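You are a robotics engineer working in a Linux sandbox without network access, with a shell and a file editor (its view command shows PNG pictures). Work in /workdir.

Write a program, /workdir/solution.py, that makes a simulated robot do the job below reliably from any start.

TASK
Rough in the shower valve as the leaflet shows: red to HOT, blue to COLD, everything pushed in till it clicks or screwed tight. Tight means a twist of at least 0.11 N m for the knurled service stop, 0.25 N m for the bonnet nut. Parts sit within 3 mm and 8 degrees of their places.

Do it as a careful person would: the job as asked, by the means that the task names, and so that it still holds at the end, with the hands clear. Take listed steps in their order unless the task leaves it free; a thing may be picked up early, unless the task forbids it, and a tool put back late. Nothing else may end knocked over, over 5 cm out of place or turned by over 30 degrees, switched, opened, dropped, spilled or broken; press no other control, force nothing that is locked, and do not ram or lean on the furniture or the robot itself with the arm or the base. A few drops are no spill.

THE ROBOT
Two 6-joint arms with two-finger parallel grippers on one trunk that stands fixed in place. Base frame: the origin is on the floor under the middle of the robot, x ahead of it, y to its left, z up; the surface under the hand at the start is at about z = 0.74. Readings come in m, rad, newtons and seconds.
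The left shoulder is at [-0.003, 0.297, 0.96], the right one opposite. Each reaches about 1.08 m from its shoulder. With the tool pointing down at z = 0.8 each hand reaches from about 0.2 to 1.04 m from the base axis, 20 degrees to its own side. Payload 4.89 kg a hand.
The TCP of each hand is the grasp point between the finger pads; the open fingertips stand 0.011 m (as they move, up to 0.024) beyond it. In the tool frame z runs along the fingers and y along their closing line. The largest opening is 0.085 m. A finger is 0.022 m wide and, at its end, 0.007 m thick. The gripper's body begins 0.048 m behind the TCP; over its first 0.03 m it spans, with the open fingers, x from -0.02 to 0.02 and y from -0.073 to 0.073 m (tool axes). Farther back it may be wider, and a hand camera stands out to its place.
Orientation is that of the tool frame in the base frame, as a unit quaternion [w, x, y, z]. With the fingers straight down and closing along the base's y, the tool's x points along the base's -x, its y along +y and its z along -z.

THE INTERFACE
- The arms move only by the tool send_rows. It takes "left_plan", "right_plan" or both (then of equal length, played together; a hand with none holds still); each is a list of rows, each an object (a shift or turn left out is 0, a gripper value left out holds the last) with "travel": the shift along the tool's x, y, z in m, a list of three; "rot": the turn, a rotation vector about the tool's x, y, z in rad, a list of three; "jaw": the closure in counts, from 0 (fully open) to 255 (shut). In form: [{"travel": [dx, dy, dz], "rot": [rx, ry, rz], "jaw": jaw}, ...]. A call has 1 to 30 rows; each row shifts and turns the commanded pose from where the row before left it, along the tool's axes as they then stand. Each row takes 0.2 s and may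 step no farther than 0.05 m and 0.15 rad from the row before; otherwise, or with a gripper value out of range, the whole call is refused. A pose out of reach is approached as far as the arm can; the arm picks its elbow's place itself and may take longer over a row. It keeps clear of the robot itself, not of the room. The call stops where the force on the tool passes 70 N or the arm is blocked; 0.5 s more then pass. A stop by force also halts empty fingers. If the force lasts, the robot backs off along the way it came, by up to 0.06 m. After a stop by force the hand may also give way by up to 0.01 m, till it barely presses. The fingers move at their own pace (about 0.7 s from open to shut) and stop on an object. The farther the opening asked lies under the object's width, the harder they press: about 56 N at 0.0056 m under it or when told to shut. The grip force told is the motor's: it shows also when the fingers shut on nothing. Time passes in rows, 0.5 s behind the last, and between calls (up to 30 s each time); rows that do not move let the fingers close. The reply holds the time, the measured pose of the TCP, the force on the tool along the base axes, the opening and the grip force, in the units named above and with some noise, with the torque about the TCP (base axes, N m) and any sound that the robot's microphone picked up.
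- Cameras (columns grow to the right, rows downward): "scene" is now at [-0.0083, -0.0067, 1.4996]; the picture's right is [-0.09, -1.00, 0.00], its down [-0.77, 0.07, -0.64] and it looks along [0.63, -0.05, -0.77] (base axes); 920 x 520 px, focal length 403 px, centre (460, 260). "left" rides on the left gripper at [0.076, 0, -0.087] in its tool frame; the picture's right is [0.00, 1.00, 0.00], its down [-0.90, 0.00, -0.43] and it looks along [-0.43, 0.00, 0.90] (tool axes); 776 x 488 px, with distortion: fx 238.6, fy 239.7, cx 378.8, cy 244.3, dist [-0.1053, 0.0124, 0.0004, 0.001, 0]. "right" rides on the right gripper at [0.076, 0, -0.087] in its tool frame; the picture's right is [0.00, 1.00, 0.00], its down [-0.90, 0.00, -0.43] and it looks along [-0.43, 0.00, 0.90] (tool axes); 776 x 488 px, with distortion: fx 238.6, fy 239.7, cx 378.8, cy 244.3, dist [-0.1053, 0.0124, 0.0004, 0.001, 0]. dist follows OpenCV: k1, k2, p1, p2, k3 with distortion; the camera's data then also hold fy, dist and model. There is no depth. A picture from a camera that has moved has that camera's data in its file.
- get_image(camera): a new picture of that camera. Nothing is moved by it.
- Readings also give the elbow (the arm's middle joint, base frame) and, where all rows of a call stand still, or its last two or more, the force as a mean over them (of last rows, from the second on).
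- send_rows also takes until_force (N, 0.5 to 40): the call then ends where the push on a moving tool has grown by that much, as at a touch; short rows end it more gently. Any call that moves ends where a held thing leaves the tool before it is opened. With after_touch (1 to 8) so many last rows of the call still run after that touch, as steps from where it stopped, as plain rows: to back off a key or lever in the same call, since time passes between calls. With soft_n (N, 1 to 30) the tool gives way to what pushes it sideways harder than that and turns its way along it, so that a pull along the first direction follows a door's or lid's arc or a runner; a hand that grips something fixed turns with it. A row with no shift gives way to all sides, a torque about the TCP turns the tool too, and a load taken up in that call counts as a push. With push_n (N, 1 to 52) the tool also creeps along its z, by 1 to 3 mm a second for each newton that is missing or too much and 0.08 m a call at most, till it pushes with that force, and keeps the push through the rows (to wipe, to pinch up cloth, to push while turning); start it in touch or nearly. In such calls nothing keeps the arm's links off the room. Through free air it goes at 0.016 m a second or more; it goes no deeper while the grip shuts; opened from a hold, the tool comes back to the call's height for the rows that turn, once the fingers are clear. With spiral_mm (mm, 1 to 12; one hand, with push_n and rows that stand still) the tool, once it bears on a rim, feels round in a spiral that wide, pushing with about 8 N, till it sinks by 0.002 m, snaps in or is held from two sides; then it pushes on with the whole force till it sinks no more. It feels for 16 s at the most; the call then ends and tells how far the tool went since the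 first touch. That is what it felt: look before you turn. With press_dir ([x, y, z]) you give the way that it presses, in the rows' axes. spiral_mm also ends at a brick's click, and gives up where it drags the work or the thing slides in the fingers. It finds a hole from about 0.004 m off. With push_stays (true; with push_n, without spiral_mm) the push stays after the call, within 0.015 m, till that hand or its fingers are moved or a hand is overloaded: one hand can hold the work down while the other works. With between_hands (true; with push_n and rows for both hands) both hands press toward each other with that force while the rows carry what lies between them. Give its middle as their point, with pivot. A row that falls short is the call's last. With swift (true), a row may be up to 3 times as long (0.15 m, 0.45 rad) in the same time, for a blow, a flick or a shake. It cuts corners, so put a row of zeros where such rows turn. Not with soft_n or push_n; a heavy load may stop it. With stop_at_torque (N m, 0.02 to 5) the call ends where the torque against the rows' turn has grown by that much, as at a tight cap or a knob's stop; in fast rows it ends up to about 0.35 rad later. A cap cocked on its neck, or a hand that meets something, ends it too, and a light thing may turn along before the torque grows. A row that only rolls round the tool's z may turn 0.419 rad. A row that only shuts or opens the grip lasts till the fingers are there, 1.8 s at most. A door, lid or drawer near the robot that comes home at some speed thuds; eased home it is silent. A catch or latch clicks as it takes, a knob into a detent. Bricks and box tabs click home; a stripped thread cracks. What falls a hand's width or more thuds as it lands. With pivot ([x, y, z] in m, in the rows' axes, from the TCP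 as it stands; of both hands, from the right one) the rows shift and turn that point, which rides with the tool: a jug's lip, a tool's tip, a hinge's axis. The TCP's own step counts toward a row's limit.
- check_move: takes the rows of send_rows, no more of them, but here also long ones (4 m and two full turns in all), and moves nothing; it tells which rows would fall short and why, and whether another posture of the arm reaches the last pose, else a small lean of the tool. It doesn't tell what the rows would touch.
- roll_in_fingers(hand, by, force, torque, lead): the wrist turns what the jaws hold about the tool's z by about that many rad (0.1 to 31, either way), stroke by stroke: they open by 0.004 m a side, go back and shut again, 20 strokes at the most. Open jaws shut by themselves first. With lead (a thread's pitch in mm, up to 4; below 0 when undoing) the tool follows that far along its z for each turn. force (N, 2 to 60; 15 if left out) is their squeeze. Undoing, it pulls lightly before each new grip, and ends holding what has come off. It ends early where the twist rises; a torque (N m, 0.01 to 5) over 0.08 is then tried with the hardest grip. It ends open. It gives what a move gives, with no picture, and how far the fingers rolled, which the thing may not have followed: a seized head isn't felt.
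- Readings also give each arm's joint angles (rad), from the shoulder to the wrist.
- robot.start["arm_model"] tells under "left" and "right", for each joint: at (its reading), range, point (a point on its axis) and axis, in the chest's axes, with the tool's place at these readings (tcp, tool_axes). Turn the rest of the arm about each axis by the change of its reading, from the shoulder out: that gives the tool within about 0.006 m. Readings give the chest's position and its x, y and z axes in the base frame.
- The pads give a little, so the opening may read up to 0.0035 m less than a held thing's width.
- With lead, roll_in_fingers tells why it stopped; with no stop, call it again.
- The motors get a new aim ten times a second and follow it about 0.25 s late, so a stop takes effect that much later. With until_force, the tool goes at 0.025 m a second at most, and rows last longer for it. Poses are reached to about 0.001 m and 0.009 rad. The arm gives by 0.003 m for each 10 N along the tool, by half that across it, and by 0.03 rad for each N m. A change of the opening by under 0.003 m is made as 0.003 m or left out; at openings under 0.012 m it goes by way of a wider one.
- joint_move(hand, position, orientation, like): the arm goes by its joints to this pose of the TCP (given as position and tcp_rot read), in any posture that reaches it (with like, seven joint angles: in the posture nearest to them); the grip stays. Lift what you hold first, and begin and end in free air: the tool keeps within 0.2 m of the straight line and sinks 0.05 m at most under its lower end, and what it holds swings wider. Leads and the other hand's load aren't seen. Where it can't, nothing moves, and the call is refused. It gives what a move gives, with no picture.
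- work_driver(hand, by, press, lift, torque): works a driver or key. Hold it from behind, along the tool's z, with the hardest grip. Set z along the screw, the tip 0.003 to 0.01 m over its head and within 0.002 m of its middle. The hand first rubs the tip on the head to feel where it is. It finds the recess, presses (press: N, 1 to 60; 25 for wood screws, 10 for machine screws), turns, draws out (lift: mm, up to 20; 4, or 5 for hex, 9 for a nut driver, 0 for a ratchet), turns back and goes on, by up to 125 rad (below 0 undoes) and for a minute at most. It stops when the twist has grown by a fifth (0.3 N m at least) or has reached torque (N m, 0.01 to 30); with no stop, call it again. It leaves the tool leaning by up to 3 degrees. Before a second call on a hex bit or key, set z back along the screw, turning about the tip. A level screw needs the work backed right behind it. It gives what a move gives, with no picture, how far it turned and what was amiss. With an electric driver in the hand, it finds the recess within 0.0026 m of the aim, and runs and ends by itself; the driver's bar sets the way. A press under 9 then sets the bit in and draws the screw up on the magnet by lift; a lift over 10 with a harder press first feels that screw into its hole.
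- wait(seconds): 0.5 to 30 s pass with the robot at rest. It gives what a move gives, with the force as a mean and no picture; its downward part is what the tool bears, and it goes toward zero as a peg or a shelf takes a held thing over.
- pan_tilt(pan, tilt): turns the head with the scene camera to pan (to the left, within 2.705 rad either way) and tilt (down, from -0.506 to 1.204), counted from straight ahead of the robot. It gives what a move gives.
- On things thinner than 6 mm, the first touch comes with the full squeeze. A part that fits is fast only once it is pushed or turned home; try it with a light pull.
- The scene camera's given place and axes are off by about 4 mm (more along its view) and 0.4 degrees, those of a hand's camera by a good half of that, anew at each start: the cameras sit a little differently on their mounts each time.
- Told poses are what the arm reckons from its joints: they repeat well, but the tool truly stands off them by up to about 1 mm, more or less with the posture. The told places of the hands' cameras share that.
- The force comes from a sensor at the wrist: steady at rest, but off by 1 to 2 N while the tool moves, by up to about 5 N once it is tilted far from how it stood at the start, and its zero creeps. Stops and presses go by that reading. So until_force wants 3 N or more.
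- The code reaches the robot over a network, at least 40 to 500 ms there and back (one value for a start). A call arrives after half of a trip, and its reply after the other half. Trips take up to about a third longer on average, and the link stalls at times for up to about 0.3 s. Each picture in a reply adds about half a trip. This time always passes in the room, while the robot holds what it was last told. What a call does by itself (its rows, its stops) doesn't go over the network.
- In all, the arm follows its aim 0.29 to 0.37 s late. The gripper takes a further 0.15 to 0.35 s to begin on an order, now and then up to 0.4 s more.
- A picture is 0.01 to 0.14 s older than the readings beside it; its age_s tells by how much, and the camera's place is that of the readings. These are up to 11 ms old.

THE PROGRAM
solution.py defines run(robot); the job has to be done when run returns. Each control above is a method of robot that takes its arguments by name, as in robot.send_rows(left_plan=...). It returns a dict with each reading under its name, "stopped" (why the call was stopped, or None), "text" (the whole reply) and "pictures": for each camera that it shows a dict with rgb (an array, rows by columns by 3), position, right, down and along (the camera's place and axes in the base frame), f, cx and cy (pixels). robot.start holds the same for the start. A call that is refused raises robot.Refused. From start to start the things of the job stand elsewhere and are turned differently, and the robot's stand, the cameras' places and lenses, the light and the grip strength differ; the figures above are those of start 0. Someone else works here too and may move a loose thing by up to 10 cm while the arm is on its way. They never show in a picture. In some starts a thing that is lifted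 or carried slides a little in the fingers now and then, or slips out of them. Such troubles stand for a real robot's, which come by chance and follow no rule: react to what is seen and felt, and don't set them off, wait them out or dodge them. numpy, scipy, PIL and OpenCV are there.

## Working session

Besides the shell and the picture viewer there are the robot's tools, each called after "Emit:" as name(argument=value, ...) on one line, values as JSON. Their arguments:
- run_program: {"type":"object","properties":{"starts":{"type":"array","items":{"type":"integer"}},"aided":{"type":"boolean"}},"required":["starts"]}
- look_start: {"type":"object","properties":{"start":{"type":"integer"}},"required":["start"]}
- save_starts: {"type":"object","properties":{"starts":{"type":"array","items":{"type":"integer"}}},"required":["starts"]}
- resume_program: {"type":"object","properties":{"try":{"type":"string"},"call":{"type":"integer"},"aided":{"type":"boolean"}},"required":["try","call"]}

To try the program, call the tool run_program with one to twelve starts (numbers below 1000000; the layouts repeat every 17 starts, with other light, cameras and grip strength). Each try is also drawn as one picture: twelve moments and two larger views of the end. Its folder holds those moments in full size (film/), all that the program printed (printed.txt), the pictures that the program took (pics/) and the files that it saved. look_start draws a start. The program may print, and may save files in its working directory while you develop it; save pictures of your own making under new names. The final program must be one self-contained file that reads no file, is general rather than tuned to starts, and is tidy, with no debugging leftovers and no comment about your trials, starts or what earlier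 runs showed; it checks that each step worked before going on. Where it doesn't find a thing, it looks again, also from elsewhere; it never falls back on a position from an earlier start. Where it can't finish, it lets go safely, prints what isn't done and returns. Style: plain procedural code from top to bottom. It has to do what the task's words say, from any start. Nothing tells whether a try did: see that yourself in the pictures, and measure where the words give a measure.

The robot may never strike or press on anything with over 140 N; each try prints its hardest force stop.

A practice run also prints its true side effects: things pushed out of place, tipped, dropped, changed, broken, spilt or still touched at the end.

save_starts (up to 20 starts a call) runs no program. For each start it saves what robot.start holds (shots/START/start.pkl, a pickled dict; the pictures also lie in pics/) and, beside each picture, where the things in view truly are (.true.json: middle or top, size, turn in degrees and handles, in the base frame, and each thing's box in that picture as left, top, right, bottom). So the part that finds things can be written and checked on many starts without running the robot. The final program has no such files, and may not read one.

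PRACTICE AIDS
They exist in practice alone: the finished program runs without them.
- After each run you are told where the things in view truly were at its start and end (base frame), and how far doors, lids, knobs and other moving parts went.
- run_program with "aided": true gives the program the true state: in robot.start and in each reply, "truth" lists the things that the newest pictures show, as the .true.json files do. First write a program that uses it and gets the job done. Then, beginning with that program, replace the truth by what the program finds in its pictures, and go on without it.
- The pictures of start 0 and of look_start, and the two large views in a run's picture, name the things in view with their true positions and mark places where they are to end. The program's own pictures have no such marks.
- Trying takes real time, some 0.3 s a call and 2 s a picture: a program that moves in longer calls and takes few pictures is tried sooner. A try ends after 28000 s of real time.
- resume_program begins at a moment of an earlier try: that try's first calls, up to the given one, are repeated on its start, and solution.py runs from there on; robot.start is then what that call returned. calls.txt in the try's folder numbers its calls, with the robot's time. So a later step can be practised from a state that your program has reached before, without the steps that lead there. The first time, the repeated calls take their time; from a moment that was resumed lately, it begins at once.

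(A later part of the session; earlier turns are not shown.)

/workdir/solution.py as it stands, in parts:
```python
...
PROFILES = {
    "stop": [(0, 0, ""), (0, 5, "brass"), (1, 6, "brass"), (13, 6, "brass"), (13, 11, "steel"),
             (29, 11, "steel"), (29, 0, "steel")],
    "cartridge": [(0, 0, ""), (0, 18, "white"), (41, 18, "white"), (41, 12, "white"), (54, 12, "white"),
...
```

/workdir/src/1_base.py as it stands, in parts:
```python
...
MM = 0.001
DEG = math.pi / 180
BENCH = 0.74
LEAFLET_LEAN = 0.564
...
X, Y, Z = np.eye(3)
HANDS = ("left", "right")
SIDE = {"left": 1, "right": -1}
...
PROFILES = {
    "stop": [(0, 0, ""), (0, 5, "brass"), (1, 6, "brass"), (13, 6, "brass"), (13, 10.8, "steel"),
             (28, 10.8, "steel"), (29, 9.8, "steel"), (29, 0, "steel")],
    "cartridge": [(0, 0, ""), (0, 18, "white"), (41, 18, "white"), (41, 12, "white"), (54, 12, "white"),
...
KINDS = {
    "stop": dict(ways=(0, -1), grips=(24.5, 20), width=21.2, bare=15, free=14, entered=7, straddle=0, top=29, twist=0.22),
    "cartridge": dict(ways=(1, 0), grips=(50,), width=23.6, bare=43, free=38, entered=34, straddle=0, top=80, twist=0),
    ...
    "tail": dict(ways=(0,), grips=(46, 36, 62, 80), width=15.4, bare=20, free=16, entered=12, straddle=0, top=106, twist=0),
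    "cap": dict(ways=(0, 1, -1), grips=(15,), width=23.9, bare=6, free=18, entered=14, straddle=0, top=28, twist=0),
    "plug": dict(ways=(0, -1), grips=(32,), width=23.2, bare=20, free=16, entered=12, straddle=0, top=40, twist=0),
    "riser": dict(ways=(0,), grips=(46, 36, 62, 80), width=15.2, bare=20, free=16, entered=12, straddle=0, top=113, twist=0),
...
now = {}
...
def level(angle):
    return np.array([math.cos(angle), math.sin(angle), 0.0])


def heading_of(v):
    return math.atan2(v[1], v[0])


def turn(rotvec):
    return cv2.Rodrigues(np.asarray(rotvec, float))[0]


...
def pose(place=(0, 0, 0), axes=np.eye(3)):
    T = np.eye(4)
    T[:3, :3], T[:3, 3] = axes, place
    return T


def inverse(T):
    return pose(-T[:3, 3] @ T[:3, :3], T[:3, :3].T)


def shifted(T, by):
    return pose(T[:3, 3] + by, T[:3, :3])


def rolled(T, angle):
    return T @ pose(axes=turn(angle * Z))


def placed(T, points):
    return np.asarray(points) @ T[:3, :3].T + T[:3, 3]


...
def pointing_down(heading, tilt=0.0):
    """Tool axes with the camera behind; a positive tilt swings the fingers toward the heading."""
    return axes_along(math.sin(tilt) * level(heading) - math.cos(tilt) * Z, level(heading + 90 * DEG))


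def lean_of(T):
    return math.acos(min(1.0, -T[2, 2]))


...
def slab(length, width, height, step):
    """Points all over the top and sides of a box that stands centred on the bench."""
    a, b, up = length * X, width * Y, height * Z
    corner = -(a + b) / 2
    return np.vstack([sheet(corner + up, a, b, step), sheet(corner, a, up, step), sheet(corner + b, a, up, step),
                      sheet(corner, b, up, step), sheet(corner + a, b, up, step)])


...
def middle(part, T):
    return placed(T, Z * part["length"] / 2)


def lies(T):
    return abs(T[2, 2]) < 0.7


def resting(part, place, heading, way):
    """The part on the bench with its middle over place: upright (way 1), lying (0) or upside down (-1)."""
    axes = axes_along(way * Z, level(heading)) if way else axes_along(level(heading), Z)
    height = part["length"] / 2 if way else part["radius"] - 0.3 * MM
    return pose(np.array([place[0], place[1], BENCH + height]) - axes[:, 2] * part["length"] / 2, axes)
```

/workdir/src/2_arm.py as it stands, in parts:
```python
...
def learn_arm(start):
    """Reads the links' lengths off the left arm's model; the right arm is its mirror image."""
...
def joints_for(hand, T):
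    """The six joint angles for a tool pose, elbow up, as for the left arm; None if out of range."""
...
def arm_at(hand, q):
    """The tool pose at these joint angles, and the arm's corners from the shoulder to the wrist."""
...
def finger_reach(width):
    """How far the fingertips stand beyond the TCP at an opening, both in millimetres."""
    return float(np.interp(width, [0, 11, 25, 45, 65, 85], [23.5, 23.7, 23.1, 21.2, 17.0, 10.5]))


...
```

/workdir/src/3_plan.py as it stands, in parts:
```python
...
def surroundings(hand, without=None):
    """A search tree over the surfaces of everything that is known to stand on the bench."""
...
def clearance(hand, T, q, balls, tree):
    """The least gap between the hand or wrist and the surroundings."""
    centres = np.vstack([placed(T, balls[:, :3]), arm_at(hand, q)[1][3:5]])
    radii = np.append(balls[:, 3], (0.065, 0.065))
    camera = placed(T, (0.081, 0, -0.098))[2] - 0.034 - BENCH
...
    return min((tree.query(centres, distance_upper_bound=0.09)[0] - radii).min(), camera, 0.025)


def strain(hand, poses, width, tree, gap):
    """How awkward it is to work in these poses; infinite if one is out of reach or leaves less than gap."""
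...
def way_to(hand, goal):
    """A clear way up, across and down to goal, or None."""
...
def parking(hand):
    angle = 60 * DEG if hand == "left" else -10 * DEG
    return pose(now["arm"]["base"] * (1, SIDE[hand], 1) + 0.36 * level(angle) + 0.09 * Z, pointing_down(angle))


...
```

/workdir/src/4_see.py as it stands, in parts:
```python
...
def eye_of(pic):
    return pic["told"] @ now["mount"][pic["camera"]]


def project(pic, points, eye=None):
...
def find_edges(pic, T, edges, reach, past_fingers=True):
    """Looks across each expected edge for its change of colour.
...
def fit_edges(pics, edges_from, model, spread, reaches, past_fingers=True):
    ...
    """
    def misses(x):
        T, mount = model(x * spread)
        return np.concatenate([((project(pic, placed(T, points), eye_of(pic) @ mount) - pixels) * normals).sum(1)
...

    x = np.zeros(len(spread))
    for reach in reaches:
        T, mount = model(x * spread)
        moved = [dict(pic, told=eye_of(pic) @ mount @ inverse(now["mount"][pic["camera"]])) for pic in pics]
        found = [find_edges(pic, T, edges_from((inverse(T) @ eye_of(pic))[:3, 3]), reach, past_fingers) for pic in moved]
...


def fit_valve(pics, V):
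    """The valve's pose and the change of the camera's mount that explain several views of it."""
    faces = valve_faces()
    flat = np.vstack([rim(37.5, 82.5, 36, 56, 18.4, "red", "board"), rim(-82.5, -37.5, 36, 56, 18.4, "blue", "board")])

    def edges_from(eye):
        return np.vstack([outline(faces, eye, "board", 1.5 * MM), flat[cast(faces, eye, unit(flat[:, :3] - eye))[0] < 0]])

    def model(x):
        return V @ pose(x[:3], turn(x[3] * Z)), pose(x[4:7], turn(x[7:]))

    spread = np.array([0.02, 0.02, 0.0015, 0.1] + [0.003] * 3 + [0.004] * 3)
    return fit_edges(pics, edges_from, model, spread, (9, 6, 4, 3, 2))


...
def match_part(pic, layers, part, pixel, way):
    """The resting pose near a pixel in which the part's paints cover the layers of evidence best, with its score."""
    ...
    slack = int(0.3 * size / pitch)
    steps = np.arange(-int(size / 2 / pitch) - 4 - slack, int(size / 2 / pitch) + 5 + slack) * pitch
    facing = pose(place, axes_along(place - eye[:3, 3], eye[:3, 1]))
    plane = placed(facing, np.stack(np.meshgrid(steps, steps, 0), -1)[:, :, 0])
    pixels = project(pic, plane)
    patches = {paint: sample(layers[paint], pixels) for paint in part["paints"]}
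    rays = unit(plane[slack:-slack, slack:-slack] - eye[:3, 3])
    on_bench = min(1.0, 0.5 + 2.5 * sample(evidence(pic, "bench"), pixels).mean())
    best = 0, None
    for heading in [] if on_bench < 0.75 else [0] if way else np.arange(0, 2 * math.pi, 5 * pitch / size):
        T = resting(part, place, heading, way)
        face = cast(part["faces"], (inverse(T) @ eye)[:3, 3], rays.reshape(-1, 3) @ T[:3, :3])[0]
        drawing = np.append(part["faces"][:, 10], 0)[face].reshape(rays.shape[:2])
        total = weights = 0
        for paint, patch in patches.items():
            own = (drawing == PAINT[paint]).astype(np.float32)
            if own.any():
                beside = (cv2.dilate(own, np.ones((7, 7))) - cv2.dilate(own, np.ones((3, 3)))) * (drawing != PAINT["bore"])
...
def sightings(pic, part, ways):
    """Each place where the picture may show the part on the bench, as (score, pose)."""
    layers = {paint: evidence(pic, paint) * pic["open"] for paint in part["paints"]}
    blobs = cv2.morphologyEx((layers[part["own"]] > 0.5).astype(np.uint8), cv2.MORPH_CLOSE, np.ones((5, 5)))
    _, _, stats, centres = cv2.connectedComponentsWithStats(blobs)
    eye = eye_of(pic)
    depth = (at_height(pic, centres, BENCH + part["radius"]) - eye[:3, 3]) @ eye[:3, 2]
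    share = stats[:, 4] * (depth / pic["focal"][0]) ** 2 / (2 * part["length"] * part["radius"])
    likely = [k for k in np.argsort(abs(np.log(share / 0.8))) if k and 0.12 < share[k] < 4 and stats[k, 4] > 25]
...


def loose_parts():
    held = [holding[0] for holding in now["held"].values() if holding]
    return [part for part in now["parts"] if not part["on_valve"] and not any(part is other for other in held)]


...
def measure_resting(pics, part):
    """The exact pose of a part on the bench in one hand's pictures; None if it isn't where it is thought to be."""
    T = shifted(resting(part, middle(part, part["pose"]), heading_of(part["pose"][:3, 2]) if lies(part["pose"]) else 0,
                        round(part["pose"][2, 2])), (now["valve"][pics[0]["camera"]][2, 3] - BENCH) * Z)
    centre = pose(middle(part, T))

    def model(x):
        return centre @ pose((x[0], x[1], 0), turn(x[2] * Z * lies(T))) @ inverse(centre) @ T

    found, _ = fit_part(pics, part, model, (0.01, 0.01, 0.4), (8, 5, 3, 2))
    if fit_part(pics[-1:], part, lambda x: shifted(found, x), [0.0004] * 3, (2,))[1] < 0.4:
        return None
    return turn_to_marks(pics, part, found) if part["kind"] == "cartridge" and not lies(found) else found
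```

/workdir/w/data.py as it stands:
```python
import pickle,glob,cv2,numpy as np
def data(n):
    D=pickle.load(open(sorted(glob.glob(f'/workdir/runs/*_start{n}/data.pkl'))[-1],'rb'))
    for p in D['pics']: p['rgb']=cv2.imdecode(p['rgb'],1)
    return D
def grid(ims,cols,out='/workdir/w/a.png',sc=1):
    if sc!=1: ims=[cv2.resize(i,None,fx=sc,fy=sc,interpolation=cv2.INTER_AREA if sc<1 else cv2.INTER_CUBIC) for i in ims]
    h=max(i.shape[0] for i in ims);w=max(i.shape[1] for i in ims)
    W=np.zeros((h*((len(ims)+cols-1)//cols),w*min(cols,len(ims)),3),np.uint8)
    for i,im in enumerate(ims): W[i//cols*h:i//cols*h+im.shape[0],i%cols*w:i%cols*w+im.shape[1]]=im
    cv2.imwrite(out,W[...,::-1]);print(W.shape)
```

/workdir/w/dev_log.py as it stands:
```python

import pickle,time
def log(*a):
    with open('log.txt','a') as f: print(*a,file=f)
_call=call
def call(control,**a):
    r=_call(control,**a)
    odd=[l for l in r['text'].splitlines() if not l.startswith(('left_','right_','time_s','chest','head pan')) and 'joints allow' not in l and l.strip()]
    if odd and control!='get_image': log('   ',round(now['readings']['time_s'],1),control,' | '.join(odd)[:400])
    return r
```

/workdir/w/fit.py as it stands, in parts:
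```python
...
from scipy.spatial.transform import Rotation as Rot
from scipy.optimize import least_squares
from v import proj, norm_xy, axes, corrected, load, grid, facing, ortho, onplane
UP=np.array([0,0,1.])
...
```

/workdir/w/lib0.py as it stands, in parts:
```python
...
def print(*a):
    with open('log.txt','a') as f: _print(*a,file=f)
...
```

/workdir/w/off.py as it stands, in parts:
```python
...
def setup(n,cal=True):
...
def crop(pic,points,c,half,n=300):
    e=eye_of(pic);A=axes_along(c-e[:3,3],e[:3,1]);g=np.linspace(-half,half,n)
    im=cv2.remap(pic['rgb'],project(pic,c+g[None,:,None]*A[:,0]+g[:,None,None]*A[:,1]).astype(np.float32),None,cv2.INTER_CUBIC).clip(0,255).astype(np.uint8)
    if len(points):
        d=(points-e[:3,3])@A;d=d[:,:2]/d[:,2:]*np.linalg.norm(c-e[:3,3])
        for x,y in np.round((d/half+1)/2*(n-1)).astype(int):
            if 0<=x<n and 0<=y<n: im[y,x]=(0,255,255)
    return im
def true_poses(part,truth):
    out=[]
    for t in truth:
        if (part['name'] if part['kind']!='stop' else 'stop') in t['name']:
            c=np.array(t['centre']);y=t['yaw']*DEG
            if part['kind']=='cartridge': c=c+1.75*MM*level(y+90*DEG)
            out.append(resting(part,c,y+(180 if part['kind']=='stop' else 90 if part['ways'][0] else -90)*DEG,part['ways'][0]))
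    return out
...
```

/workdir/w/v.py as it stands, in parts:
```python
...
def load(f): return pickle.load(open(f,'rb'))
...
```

View /workdir/w/a.png

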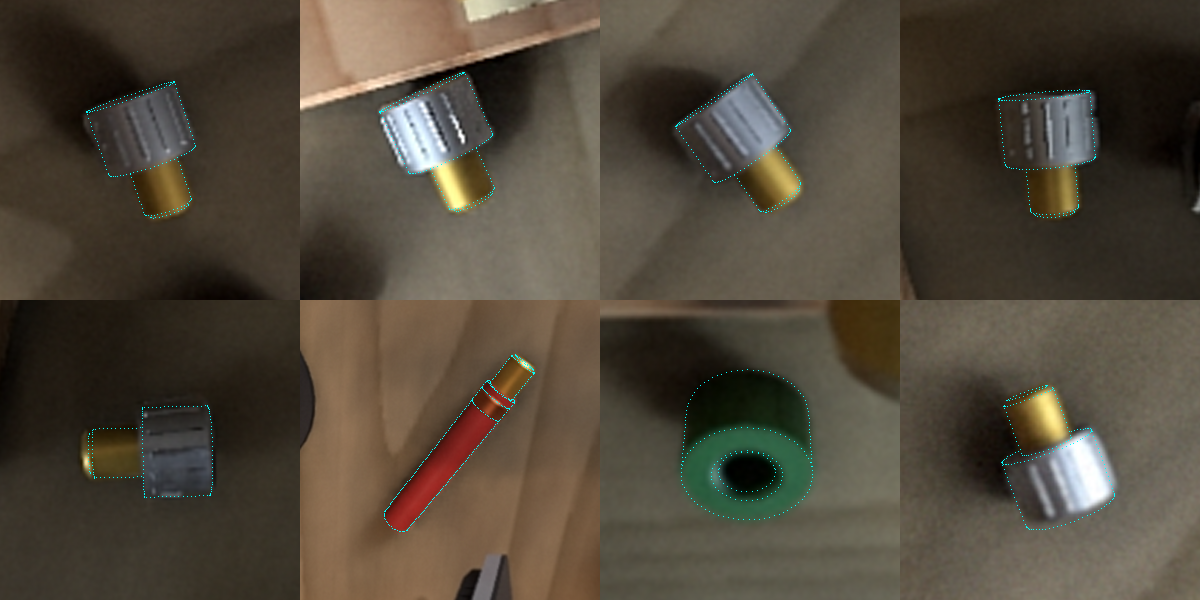

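```bash
cd /workdir && python - <<'EOF'
s=open('src/4_see.py').read()
a=s.index('    def misses(x):');b=s.index('def fit_valve')
s=s[:a]+'''    def misses(x):
        T, mount = model(x * spread)
        return np.concatenate([((project(pic, placed(T, points), eye_of(pic) @ mount) - pixels) * normals).sum(1)
                               for pic, (points, pixels, normals, _) in zip(pics, found)])

    x = np.zeros(len(spread))
    for reach in reaches:
        T, mount = model(x * spread)
        moved = [dict(pic, told=eye_of(pic) @ mount @ inverse(now["mount"][pic["camera"]])) for pic in pics]
        found = [find_edges(pic, T, edges_from((inverse(T) @ eye_of(pic))[:3, 3]), reach, past_fingers) for pic in moved]
        slopes = np.array([misses(x + 0.01 * change) - misses(x) for change in np.eye(len(x))]) / 0.01
        for _ in range(8):
            miss = misses(x)
            weighted = slopes / (1 + (4 * miss / reach) ** 2)
            x = x - np.linalg.solve(weighted @ slopes.T + 4 * np.eye(len(x)), weighted @ miss + 4 * x)
    return *model(x * spread), (abs(misses(x)) < 1).sum() / max(30, sum(count for *_, count in found))


'''+s[b:]
s=s.replace('''pose(x[:3], turn(x[3] * Z * lies(T)))''','''pose((x[0], x[1], 0), turn(x[2] * Z * lies(T)))''').replace("(0.01, 0.01, 0.0005, 0.4)","(0.01, 0.01, 0.4)")
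s=s.replace('''    best = 0, None
    for heading in [0] if way else''','''    best = 0, None
    for heading in [] if on_bench < 0.75 else [0] if way else''')
s=s.replace('''    return [match_part(pic, layers, part, centres[k], way) for k in likely[:7] for way in ways]''','''    matches = [match_part(pic, layers, part, centres[k], way) for k in likely[:7] for way in ways]
    return [(score, T) for score, T in matches if score > FAINT]''').replace("score > 0.42","score > FAINT")
open('src/4_see.py','w').write(s)
s=open('src/1_base.py').read()
s=s.replace("from scipy.optimize import least_squares\n","").replace("LEAFLET_LEAN = 0.564\n","LEAFLET_LEAN = 0.564\nFAINT, SURE = 0.42, 0.6  # scores of a sighting\n")
s=s.replace('''(13, 11, "steel"),
             (29, 11, "steel"), (29, 0, "steel")]''','''(13, 10.8, "steel"),
             (28, 10.8, "steel"), (29, 9.8, "steel"), (29, 0, "steel")]''')
open('src/1_base.py','w').write(s)
s=open('src/3_plan.py').read()
s=s.replace('''    return min((tree.query(centres, distance_upper_bound=0.09)[0] - radii).min(), camera, 0.025)''','''    if (centres[:, 2] - radii).min() < now["valve"][hand][2, 3] + MM:
        return -0.001
    return min((tree.query(centres, distance_upper_bound=0.09)[0] - radii).min(), camera, 0.025)''')
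open('src/3_plan.py','w').write(s)
EOF
cat > src/5_grasp.py <<'EOF'


# ---------------------------------------------------------------- choosing grips

def backed(T, by):
    return shifted(T, -by * MM * T[:3, 2])


def grips(hand, part, T):
    """Ways to pinch the resting part across its axis, best first, as (cost, tool pose, opening to come with)."""
    tree = surroundings(hand, part)
    headings = heading_of(T[:3, 2]) + np.array([0, math.pi]) if lies(T) else np.arange(0, 360, 15) * DEG
    floor = now["valve"][hand][2, 3] + (part["bare"] if T[2, 2] > 0.7 else 2) * MM
    found = []
    for (rank, along), heading, tilt, bank in itertools.product(
            enumerate(part["grips"]), headings, (0, 15, -15, 30, -30, 45, -45, 55, -55), (0, 10, -10) if lies(T) else (0,)):
        axes = turn(bank * DEG * level(heading)) @ pointing_down(heading, tilt * DEG)
        point, down = placed(T, along * MM * Z), -axes[2]
        below = min(10, (point[2] - floor) / MM - (part["width"] / 2 + 11) * abs(down[1]))
        side = np.sign(down[0]) * max(0, 11 - below / (2 * abs(down[0]) + 1e-6))
        depth = (below - 11 * abs(down[0]) + side * down[0]) / down[2]
        W = pose(point - axes @ (side, 0, finger_reach(part["width"]) - depth) * MM, axes)
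        for spare in (13, 7) if below > 2 else ():
            cost = strain(hand, [W, backed(W, 25), backed(W, HOVER)], part["width"] + spare, tree, 2 * MM)
            if cost < math.inf:
                cost += lean_of(W) ** 2 + 0.3 * rank + 0.06 * abs(bank) + 0.1 * (13 - spare) + 0.2 * max(0, 5 - below)
                found.append((cost, W, part["width"] + spare))
                break
    return sorted(found, key=lambda grip: grip[0])


def homes(hand, part):
    """The part's poses on the valve; all but the cartridge may be rolled about their axis."""
    rolls = [0] if part["kind"] == "cartridge" else range(0, 360, 15)
    return [rolled(now["valve"][hand] @ part["home"], roll * DEG) for roll in rolls]


def transfer(hand, part, choices, goals, approach):
    """The cheapest of the grips that also sets the part into one of the goals, coming along approach.

    Gives a plan with the hand, its pose at the grip, the opening and the goal; the cost is infinite if there is none.
    """
    tree = surroundings(hand, part)
    best = dict(cost=math.inf)
    known = {}
    for cost, W, width, T in choices:
        for goal in goals if cost < best["cost"] else ():
            end = goal @ inverse(T) @ W
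            if lean_of(end) < 62 * DEG and cost + lean_of(end) ** 2 < best["cost"]:
                key = (width, *np.round(end, 3).flat)
                if key not in known:
                    known[key] = strain(hand, [end, shifted(end, approach), backed(end, 50)], width, tree, 1.5 * MM)
                total = cost + lean_of(end) ** 2 + known[key]
                if total < best["cost"]:
                    best = dict(cost=total, hand=hand, tool=W, width=width, goal=goal)
    return best


def plan_home(hand, part, T):
    if part["kind"] == "cartridge" and lies(T):
        return dict(cost=math.inf)
    goals = homes(hand, part)
    plan = transfer(hand, part, [(*grip, T) for grip in grips(hand, part, T)], goals, goals[0][:3, 2] * (part["free"] + 12) * MM)
    return dict(plan, direct=True)


def free_spots(hand, part):
    """Places on the bench with room for the part and the fingers, out of the other parts' way, best first."""
    V = now["valve"][hand]
    tree = surroundings(hand, part)
    lanes = cKDTree(np.vstack([lane(hand, other) for other in now["parts"] if not other["done"]]))
    spots = placed(V, [(x, y, 0.01) for x in np.arange(-0.32, 0.33, 0.02) for y in np.arange(-0.15, 0.16, 0.02)])
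    size = math.hypot(part["length"] / 2, part["radius"])
    room = np.minimum(tree.query(spots)[0], lanes.query(spots)[0] + 0.02) - size
    reach = np.linalg.norm((spots - now["arm"]["base"] * (1, SIDE[hand], 1))[:, :2], axis=1)
    chosen = []
    for k in np.argsort(abs(reach - 0.65) - 8 * np.minimum(room, 0.05)):
        if room[k] > 0.015 and all(np.linalg.norm(spots[k] - spot) > 0.09 for spot in chosen):
            chosen.append(spots[k])
    return chosen[:5]


def lane(hand, part):
    """Points of the space that the part sweeps on its last way home."""
    return np.vstack([placed(now["valve"][hand] @ part["home"], part["skin"] + gap * MM * Z)
                      for gap in (0, part["free"] / 2 + 6, part["free"] + 12)])


def plan_set_down(hand, part, choices, useful):
    """A plan to set the part down on a free spot; if useful, in a pose from which it can then be taken home."""
    for spot, way in itertools.product(free_spots(hand, part), part["ways"][:2]):
        for heading in np.arange(0, 360, 60 if way == 0 or part["kind"] == "cartridge" else 120) * DEG:
            goal = shifted(resting(part, spot, heading, way), (now["valve"][hand][2, 3] - BENCH) * Z)
            plan = transfer(hand, part, choices, [rolled(goal, roll * DEG) for roll in range(0, 1 if way else 360, 15)], 0.03 * Z)
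            if plan["cost"] < math.inf and (not useful or any(plan_home(h, part, goal)["cost"] < 3 for h in HANDS)):
                return dict(plan, direct=False)
    return dict(cost=math.inf)


def plan_for(part, hands, aside):
    """How to take the part home, or else (or if it is to go aside) to a better place on the bench."""
    T = part["pose"]
    plans = [] if aside else [plan_home(hand, part, T) for hand in hands]
    for useful, hand in itertools.product((True, False), hands):
        if all(plan["cost"] == math.inf for plan in plans):
            plans.append(plan_set_down(hand, part, [(*grip, T) for grip in grips(hand, part, T)], useful))
    return min(plans, key=lambda plan: plan["cost"] + 0.4 * (plan.get("hand") != hands[0]))
EOF
sed -i 's/^FAINT, SURE/HOVER = 70  # millimetres before a grip, for the last look\nFAINT, SURE/' src/1_base.py
cat >> w/off.py <<'EOF'
def world(n):
    D,pics=setup(n);st=pickle.load(open('/workdir/shots/0/start.pkl','rb'));learn_arm(st);now['readings']=dict(st);now['parked arm']={};now['aim']={}
    for h in HANDS:
        T,c=arm_at(h,joints_for(h,parking(h)));c=np.vstack([c,T[:3,3]])
        now['parked arm'][h]=np.vstack([np.linspace(a,b,5) for a,b in zip(c,c[1:])]);now['aim'][h]=parking(h);now['readings'][h+'_gripper_width']=0.04;now['valve'][h]=D['V']
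    now['things']['block']=(D['V']@pose([-0.2,-0.1,0]),slab(90,44,20,4))
    for i,p in enumerate(now['parts']): p['pose']=true_poses(p,D['truth'])[1 if i==1 else 0]
    return D,pics
EOF
cd w; cat > t10.py <<'EOF'
from off import *
for n in map(int,sys.argv[1:]):
    world(n);o=[n];t=time.time()
    for part in now['parts']:
        pl=plan_for(part,HANDS,False)
        if pl['cost']==math.inf: o.append(part['kind']+' NONE|')
        else:
            h=pl['hand'];grip=inverse(pl['tool'])@part['pose'];end=pl['goal']@inverse(grip)
            L=cKDTree(lane(h,part));d=min([(L.query(placed(q['pose'],q['skin']))[0].min(),q['kind']) for q in loose_parts() if q is not part]+[(1,'')])
            now['aim'][h]=pl['tool'];now['held'][h]=(part,grip);now['readings'][h+'_gripper_width']=part['width']*MM
            w=way_to(h,shifted(end,pl['goal'][:3,2]*(part['free']+12)*MM));now['held'][h]=None
            o.append('%s %s %.1f %d/%d%s%s%s%s|'%(part['kind'][:3],h[0],pl['cost'],round(lean_of(pl['tool'])/DEG),round(lean_of(end)/DEG),'' if pl['direct'] else ' RELAY',' NARROW'*(pl['width']-part['width']<10),' LANE %d%s'%(d[0]/MM,d[1]) if d[0]<0.006 else '','' if w else ' NOWAY'))
        part.update(pose=now['valve']['left']@part['home'],on_valve=True,done=True)
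    print(*o,round(time.time()-t),flush=True)
EOF
(timeout 500 python t10.py 17 18 19 20 21 22 23 24 > o1 & timeout 500 python t10.py 25 26 27 28 29 30 31 32 > o2; wait; cat o1 o2)
```

```text
17 sto l 1.4 30/60| sto l 2.1 31/60| car r 0.1 0/0| nut l 0.0 0/0| rin l 0.0 0/0| tai l 0.1 0/0| tai l 0.1 0/0| cap l 0.1 0/0| cap l 0.0 0/0| plu l 0.0 0/0| ris l 0.4 15/33| gua r 0.1 15/15| 10
18 sto r 1.4 30/60| sto r 1.3 45/45| car l 0.1 0/0| nut l 0.0 0/0| rin l 0.2 15/15| tai l 0.1 0/0| tai l 0.1 0/0| cap l 0.1 0/0| cap l 0.1 0/0| plu l 0.0 0/0| ris r 0.0 0/0| gua l 0.1 15/15| 13
19 stop NONE| sto l 1.4 30/60| car l 0.2 15/15| nut l 0.0 0/0| rin l 0.0 0/0| tai l 0.1 0/0 LANE 0guard| tai l 0.1 0/0| cap l 0.1 0/0| cap l 0.0 0/0 RELAY LANE 0guard| plu l 0.2 15/15| ris l 0.3 0/15| gua l 0.0 0/0| 60
20 sto l 1.7 30/60| sto l 0.6 30/30 RELAY| car l 0.0 0/0| nut l 0.4 15/15| rin l 0.3 15/15| tai l 0.1 0/0| tai l 0.1 0/0| cap l 0.1 0/0| cap l 0.0 0/0| plu l 1.1 18/16| ris l 0.0 0/0| gua l 0.0 0/0| 8
21 sto l 1.4 30/60| stop NONE| car l 0.2 15/15| nut l 0.0 0/0| rin l 0.4 15/15| tai l 0.1 0/0| tai l 0.2 15/15| cap l 0.1 0/0| cap l 0.8 10/10| plu l 0.1 0/0 RELAY LANE 0guard| ris l 0.4 15/33| gua l 0.0 0/0| 70
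22 sto r 3.5 56/55 RELAY| sto r 1.5 30/60| car r 0.1 0/0| nut l 0.0 0/0| rin l 0.1 0/0| tai l 0.1 0/0| tai l 0.1 0/0| cap l 0.1 0/0| cap l 0.1 0/15| plu l 0.0 0/0| ris r 0.1 0/0| gua l 1.2 30/30| 10
23 sto l 1.3 45/45| sto r 1.3 45/45| car l 0.0 0/0| nut l 0.1 15/15| rin r 0.1 15/15| tai l 0.1 0/0| tai l 0.1 0/0| cap l 0.1 0/0| cap l 0.1 0/0| plu l 0.0 0/0| ris l 0.4 15/33| gua l 1.0 30/30| 10
24 sto l 1.4 30/60| sto r 1.4 30/60| car l 0.1 0/0| nut l 0.0 0/0| rin l 0.0 0/0| tai l 0.9 0/0 RELAY LANE 0guard| tai l 0.1 0/0| cap l 0.2 15/15 NOWAY| cap l 0.0 0/0 RELAY LANE 0guard| plu l 0.0 0/0| ris l 0.0 0/0| gua l 0.2 0/0| 183
25 sto l 1.3 45/45| sto l 1.3 45/45| car l 0.1 0/0| nut l 0.0 0/0| rin l 0.0 0/0| tai l 0.0 0/0| tai l 0.1 0/0| cap l 0.1 0/0| cap l 0.0 0/0| plu l 0.0 0/0| ris l 0.0 0/0| gua l 0.1 15/15| 10
26 sto r 1.4 30/60| sto l 1.4 30/60| car l 0.0 0/0| nut l 0.2 15/15| rin l 0.0 0/0| tai l 0.1 0/0| tai l 0.1 0/0| cap l 0.1 0/0| cap l 0.1 0/0| plug NONE| ris l 0.4 15/33| gua l 1.5 45/45| 17
27 sto l 1.4 45/45| stop NONE| car l 0.1 0/0| nut l 0.7 30/30| rin l 0.0 0/0| tai l 1.7 10/10| tai l 0.1 0/0| cap l 0.1 0/0 LANE 5plug| cap l 0.1 0/15| plug NONE| ris r 0.0 0/0| gua l 0.0 0/0| 13
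28 sto r 1.4 30/60| sto l 1.4 30/60| car l 0.2 0/0| nut r 0.1 15/15| rin l 0.0 0/0| tai l 0.2 0/15| tai l 0.1 0/0| cap l 0.1 0/0| cap l 0.1 0/15| plu l 0.0 0/0| ris l 0.4 15/33| gua l 1.2 45/45| 6
29 sto l 0.2 15/15 RELAY| sto l 1.3 45/45| car l 0.1 0/0| nut l 0.0 0/0| rin l 0.0 0/0| tai l 0.0 0/0| tai l 0.1 0/0| cap l 0.1 0/0| cap l 0.0 0/0| plu l 0.0 0/0| ris l 0.0 0/0| gua l 0.6 30/30| 8
30 sto l 1.2 45/45| sto r 1.3 45/45| car l 0.1 0/0| nut l 0.0 0/0| rin l 0.0 0/0| tai l 0.1 0/0| tai l 0.1 0/0| cap l 0.1 0/0| cap l 0.1 0/0| plu l 0.0 0/0| ris r 0.0 0/0| gua l 0.8 30/30| 7
31 sto l 1.3 45/45| sto l 1.4 30/60| car l 0.2 15/15| nut l 0.1 15/15| rin l 0.0 0/0| tai l 0.0 0/0| tai l 0.1 0/0| cap l 0.6 15/15 NOWAY| cap l 0.1 0/15| plu l 0.0 0/0| ris l 0.4 15/33| gua l 0.0 0/0| 10
32 stop NONE| sto l 1.4 30/60| car l 0.1 0/0| nut l 0.0 0/0| rin l 1.1 30/30| tai l 0.1 0/0| tai l 0.1 0/0| cap l 0.1 0/0| cap l 0.1 0/0| plu l 0.0 0/0| ris l 0.4 15/33| gua l 0.3 15/15| 12
```

```bash
cd /workdir/w; cat > t9.py <<'EOF'
from off import *
ims=[]
for n,k in ((19,0),(21,1),(22,0),(27,1),(29,0),(32,0),(26,9),(27,9),(20,1),(17,1)):
    D,pics=world(n);part=now['parts'][k];p=[p for p in pics if p['tag']==part['name']][0];T=part['pose'];E=inverse(D['V'])@T
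    print(n,part['kind'],np.round(middle(part,E)/MM),round(heading_of(E[:3,2])/DEG),round(surroundings('left',part).query(placed(T,part['skin']))[0].min()/MM,1))
    ims.append(crop(p,[],middle(part,T),0.06))
grid(ims,5)
EOF
python t9.py
```

```text
19 stop [ -6. -86.  10.] 23 1.6
21 stop [-75.  82.  10.] 174 0.9
22 stop [-128.   23.   10.] -4 2.8
27 stop [-80.  91.  10.] -141 4.2
29 stop [ 113. -170.   10.] -91 46.1
32 stop [-42.  90.  10.] -50 3.1
26 plug [-138.   15.   12.] 57 7.6
27 plug [-206.   -2.   12.] 60 46.7
20 stop [-64. 120.  10.] 41 36.6
17 stop [-278.  -42.   10.] 151 33.4
(600, 1500, 3)
```

View /workdir/w/a.png

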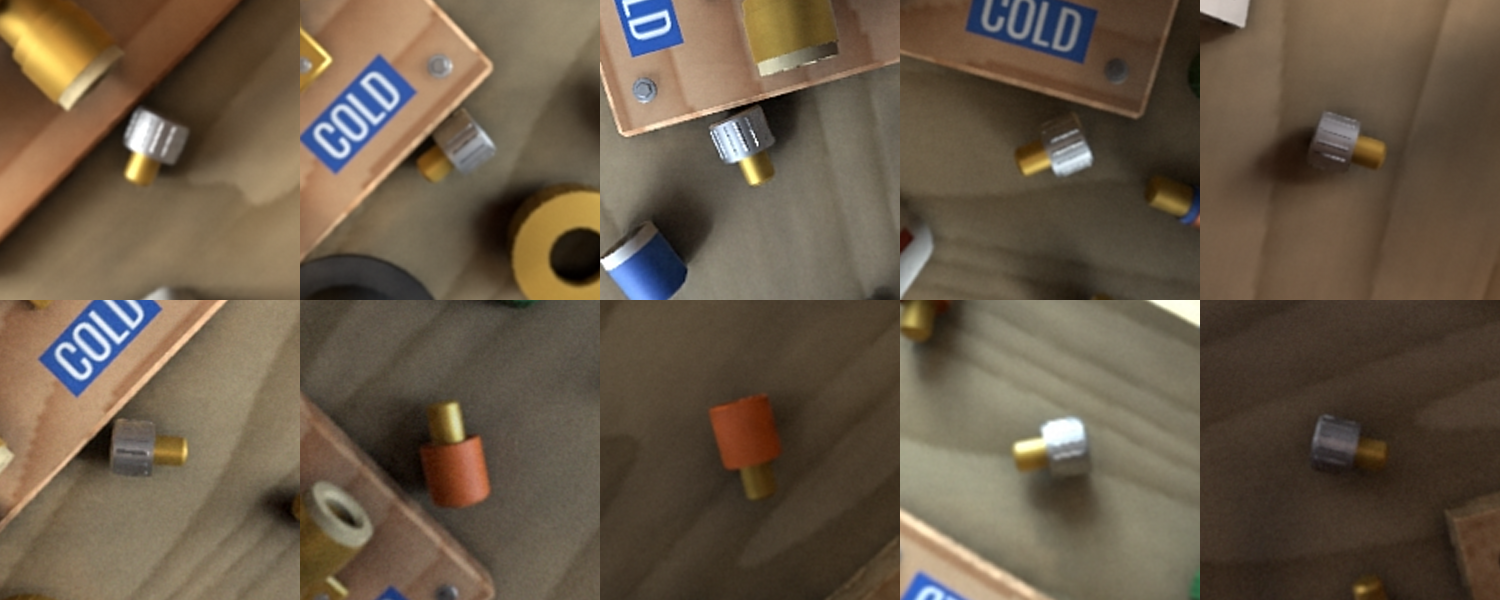

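```bash
cd /workdir
python - <<'EOF'
s=open('src/5_grasp.py').read()
a=s.index('def grips(');b=s.index('def homes(')
s=s[:a]+'''def pinches(part, T):
    """Ways to hold a resting part, as (cost, place on its axis, tool axes, sideways shift of the pads)."""
    tilts = np.array([0, 15, -15, 30, -30, 45, -45, 55, -55]) * DEG
    if not lies(T):
        return [(0.3 * rank, along * MM, pointing_down(heading * DEG, tilt), 0)
                for (rank, along), heading, tilt in itertools.product(enumerate(part["grips"]), range(0, 360, 15), tilts)]
    headings = heading_of(T[:3, 2]) + np.array([0, math.pi])
    across = [(0.3 * rank + 0.06 * abs(bank), along * MM, turn(bank * DEG * level(heading)) @ pointing_down(heading, tilt), 0)
              for (rank, along), heading, tilt, bank
              in itertools.product(enumerate(part["grips"]), headings, tilts, (0, 10, -10))]
    by_ends = [(0.6 + 0.03 * abs(shift), part["length"] / 2, pointing_down(heading + 90 * DEG, tilt), shift)
               for heading, tilt, shift in itertools.product(headings, tilts[:3], (0, 7, -7))]
    return across + by_ends * (part["length"] < 0.05)


def grips(hand, part, T):
    """The pinches that this hand has room for, best first: its pose, the part's pose in it, and the openings."""
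    tree = surroundings(hand, part)
    floor = now["valve"][hand][2, 3] + (part["bare"] if T[2, 2] > 0.7 else 2) * MM
    found = []
    for cost, along, axes, shift in pinches(part, T):
        point, down = placed(T, along * Z), -axes[2]
        below = min(10, (point[2] - floor) / MM - (part["width"] / 2 + 11) * abs(down[1]))
        side = shift or np.sign(down[0]) * max(0, 11 - below / (2 * abs(down[0]) + 1e-6))
        depth = (below - 11 * abs(down[0]) + side * down[0]) / down[2]
        tips = pose(point - axes @ (side, 0, -depth) * MM, axes)
        x, y, z = placed(inverse(tips) @ T, part["skin"]).T / MM
        surely, width = (2 * abs(y[(abs(x) < 11 + margin) & (z < margin)]).max(initial=0) - 0.5 for margin in (-2, 1.5))
        W = backed(tips, finger_reach(width))
        for spare in (13, 7) if below > 2 and surely > max(8, width - 1) else ():
            poses = [W, backed(W, 25), backed(W, HOVER), shifted(W, 0.02 * Z), shifted(W, 0.04 * Z)]
            awkward = strain(hand, poses, width + spare, tree, 2 * MM)
            if awkward < math.inf:
                cost += awkward + lean_of(W) ** 2 + 0.1 * (13 - spare) + 0.2 * max(0, 5 - below)
                found.append(dict(cost=cost, hand=hand, tool=W, grip=inverse(W) @ T, shut=width, open=width + spare))
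                break
    return sorted(found, key=lambda plan: plan["cost"])


'''+s[b:]
a=s.index('def transfer(');b=s.index('def free_spots(')
s=s[:a]+'''def transfer(hand, part, choices, goals, approach):
    """Of the grips to choose from, the cheapest that brings the part along approach into one of the goals, or None."""
    tree = surroundings(hand, part)
    best, least, known = None, math.inf, {}
    for plan in choices:
        for goal in goals if plan["cost"] < least else ():
            end = goal @ inverse(plan["grip"])
            cost = plan["cost"] + lean_of(end) ** 2
            if lean_of(end) < 62 * DEG and cost < least:
                key = (round(plan["open"]), *np.round(end, 3).flat)
                if key not in known:
                    known[key] = strain(hand, [end, shifted(end, approach), backed(end, 50)], plan["open"], tree, 1.5 * MM)
                if cost + known[key] < least:
                    least = cost + known[key]
                    best = dict(plan, cost=least, goal=goal)
    return best


def plan_home(hand, part, choices):
    goals = homes(hand, part)
    plan = transfer(hand, part, choices, goals, goals[0][:3, 2] * (part["free"] + 12) * MM)
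    return plan and dict(plan, home=True)


def cheapest(plans, favoured):
    return min(filter(None, plans), key=lambda plan: plan["cost"] + 0.4 * (plan["hand"] != favoured), default=None)


'''+s[b:]
a=s.index('def plan_set_down(')
s=s[:a]+'''def plan_set_down(hand, part, choices):
    """A plan to set the part down on a free spot, if possible so that it can be taken home from there."""
    plans = []
    for spot, way in itertools.product(free_spots(hand, part), part["ways"][:2]):
        for heading in np.arange(0, 360, 60) * DEG:
            goal = shifted(resting(part, spot, heading, way), (now["valve"][hand][2, 3] - BENCH) * Z)
            rolls = [0] if way or abs(choices[0]["grip"][1, 2]) > 0.7 else range(0, 360, 15)
            plan = transfer(hand, part, choices[:12], [rolled(goal, roll * DEG) for roll in rolls], 0.03 * Z)
            if plan:
                plans.append(dict(plan, home=False, cost=plan["cost"] + 0.03 * len(plans) + 2 * (way != part["ways"][0])))
    plans.sort(key=lambda plan: plan["cost"])
    for plan in plans[:8 if part["ways"][0] == 0 else 0]:
        onward = plan_home(hand, part, grips(hand, part, plan["goal"]))
        if onward and onward["cost"] < 1.8:
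            return plan
    return plans[0] if plans else None


def plan_direct(part, favoured):
    if part["kind"] == "cartridge" and lies(part["pose"]):
        return None
    return cheapest([plan_home(hand, part, grips(hand, part, part["pose"])) for hand in HANDS], favoured)


def plan_aside(part, favoured):
    choices = {hand: grips(hand, part, part["pose"]) for hand in HANDS}
    return cheapest([plan_set_down(hand, part, choices[hand]) for hand in HANDS if choices[hand]], favoured)


def can_be_gripped(part):
    return any(grips(hand, part, part["pose"]) for hand in HANDS)


def supposing(part, T, test, *arguments):
    """What the test would give if the part were at T, or gone if T is None."""
    actual, part["pose"] = part["pose"], T
    result = test(*arguments)
    part["pose"] = actual
    return result


def hindrance(part, hand):
    """A loose part that is in this one's way, or that this one would shut in; None if there is none."""
    home = now["valve"][hand] @ part["home"]
    last_way = cKDTree(lane(hand, part)[:, :2])
    others = [other for other in loose_parts() if other is not part and other["pose"] is not None]
    gaps = [last_way.query(placed(other["pose"], other["skin"])[:, :2])[0].min() for other in others]
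    for other, gap in zip(others, gaps):
        if gap < 5 * MM or (gap < 0.06 and not supposing(part, home, can_be_gripped, other) and can_be_gripped(other)):
            return other
    if plan_direct(part, hand) is None:
        for other, gap in zip(others, gaps):
            near = gap < 0.07 or np.linalg.norm(middle(other, other["pose"]) - middle(part, part["pose"])) < 0.1
            if near and supposing(other, None, plan_direct, part, hand) and can_be_gripped(other):
                return other
    return None
'''
open('src/5_grasp.py','w').write(s)
s=open('src/1_base.py').read()
s=s.replace("grips=(24.5, 20)","grips=(24.5, 20, 0)").replace("grips=(32,)","grips=(32, 24, 3)").replace("grips=(15,)","grips=(15, 8, 22)")
open('src/1_base.py','w').write(s)
EOF
cd w; cat > t10.py <<'EOF'
from off import *
def do(part,aside,o):
    pl=(None if aside else plan_direct(part,'left')) or plan_aside(part,'left')
    if not pl: o.append(part['kind']+' NONE|');return True
    h=pl['hand'];grip=pl['grip'];end=pl['goal']@inverse(grip)
    now['aim'][h]=shifted(pl['tool'],0.04*Z);now['held'][h]=(part,grip);now['readings'][h+'_gripper_width']=pl['shut']*MM
    w=way_to(h,shifted(end,pl['goal'][:3,2]*(part['free']+12)*MM if pl['home'] else 0.03*Z));now['held'][h]=None
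    if pl['cost']>(1.6 if part['kind']=='stop' else 0.5) or not pl['home'] or not w: o.append('%s %s %.1f w%d %d/%d%s%s%s|'%(part['kind'][:3],h[0],pl['cost'],pl['shut'],round(lean_of(pl['tool'])/DEG),round(lean_of(end)/DEG),'' if pl['home'] else ' ASIDE' if aside else ' RELAY',' NARROW'*int(pl['open']-pl['shut']<10),'' if w else ' NOWAY'))
    T=pl['goal'];part['pose']=resting(part,middle(part,T),heading_of(T[:3,2]),0) if lies(T) and not pl['home'] else T
    return pl['home']
for n in map(int,sys.argv[1:]):
    world(n);o=[n];t=time.time()
    for part in now['parts']:
        for k in range(4):
            q=hindrance(part,'left')
            if q: do(q,True,o)
            elif do(part,False,o): break
        part.update(pose=now['valve']['left']@part['home'],on_valve=True,done=True)
    print(*o,round(time.time()-t),flush=True)
EOF
(timeout 500 python t10.py 17 18 19 20 21 22 23 24 > o1 & timeout 500 python t10.py 25 26 27 28 29 30 31 32 > o2; wait; cat o1 o2)
```

```text
17 sto l 2.1 w21 31/60| 34
18 29
19 sto l 1.3 w28 0/0 RELAY| gua l 0.1 w37 0/0 ASIDE| plu l 0.2 w23 15/15 ASIDE| 47
20 sto l 1.7 w21 30/60| sto l 0.6 w21 30/30 RELAY| plu l 1.1 w23 18/16| 33
21 sto l 1.0 w28 0/0 RELAY| cap l 0.8 w24 10/10| gua l 0.0 w37 0/0 ASIDE| 42
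22 sto l 0.7 w11 0/0 RELAY| gua l 1.2 w37 45/45| 37
23 gua l 1.0 w37 30/30| 35
24 gua l 0.0 w37 0/0 ASIDE| tai l 1.0 w15 0/0| cap l 0.1 w24 0/0 ASIDE| 35
25 23
26 plu l 0.9 w39 0/0 ASIDE| gua l 1.5 w37 45/45| 37
27 sto l 0.6 w11 0/0 RELAY| nut l 0.7 w53 30/30| tai l 1.8 w15 10/10| plu l 0.1 w23 0/0 ASIDE| 39
28 plu l 0.1 w23 0/0 ASIDE| gua l 1.2 w37 45/45| 27
29 sto l 0.2 w21 15/15 RELAY| gua l 0.6 w37 30/30| 43
30 plu l 0.1 w23 0/0 ASIDE| gua l 0.8 w37 30/30| 33
31 cap l 0.1 w24 0/0 ASIDE| 31
32 sto l 0.6 w11 0/0 RELAY| rin l 1.1 w23 30/30| 35
```

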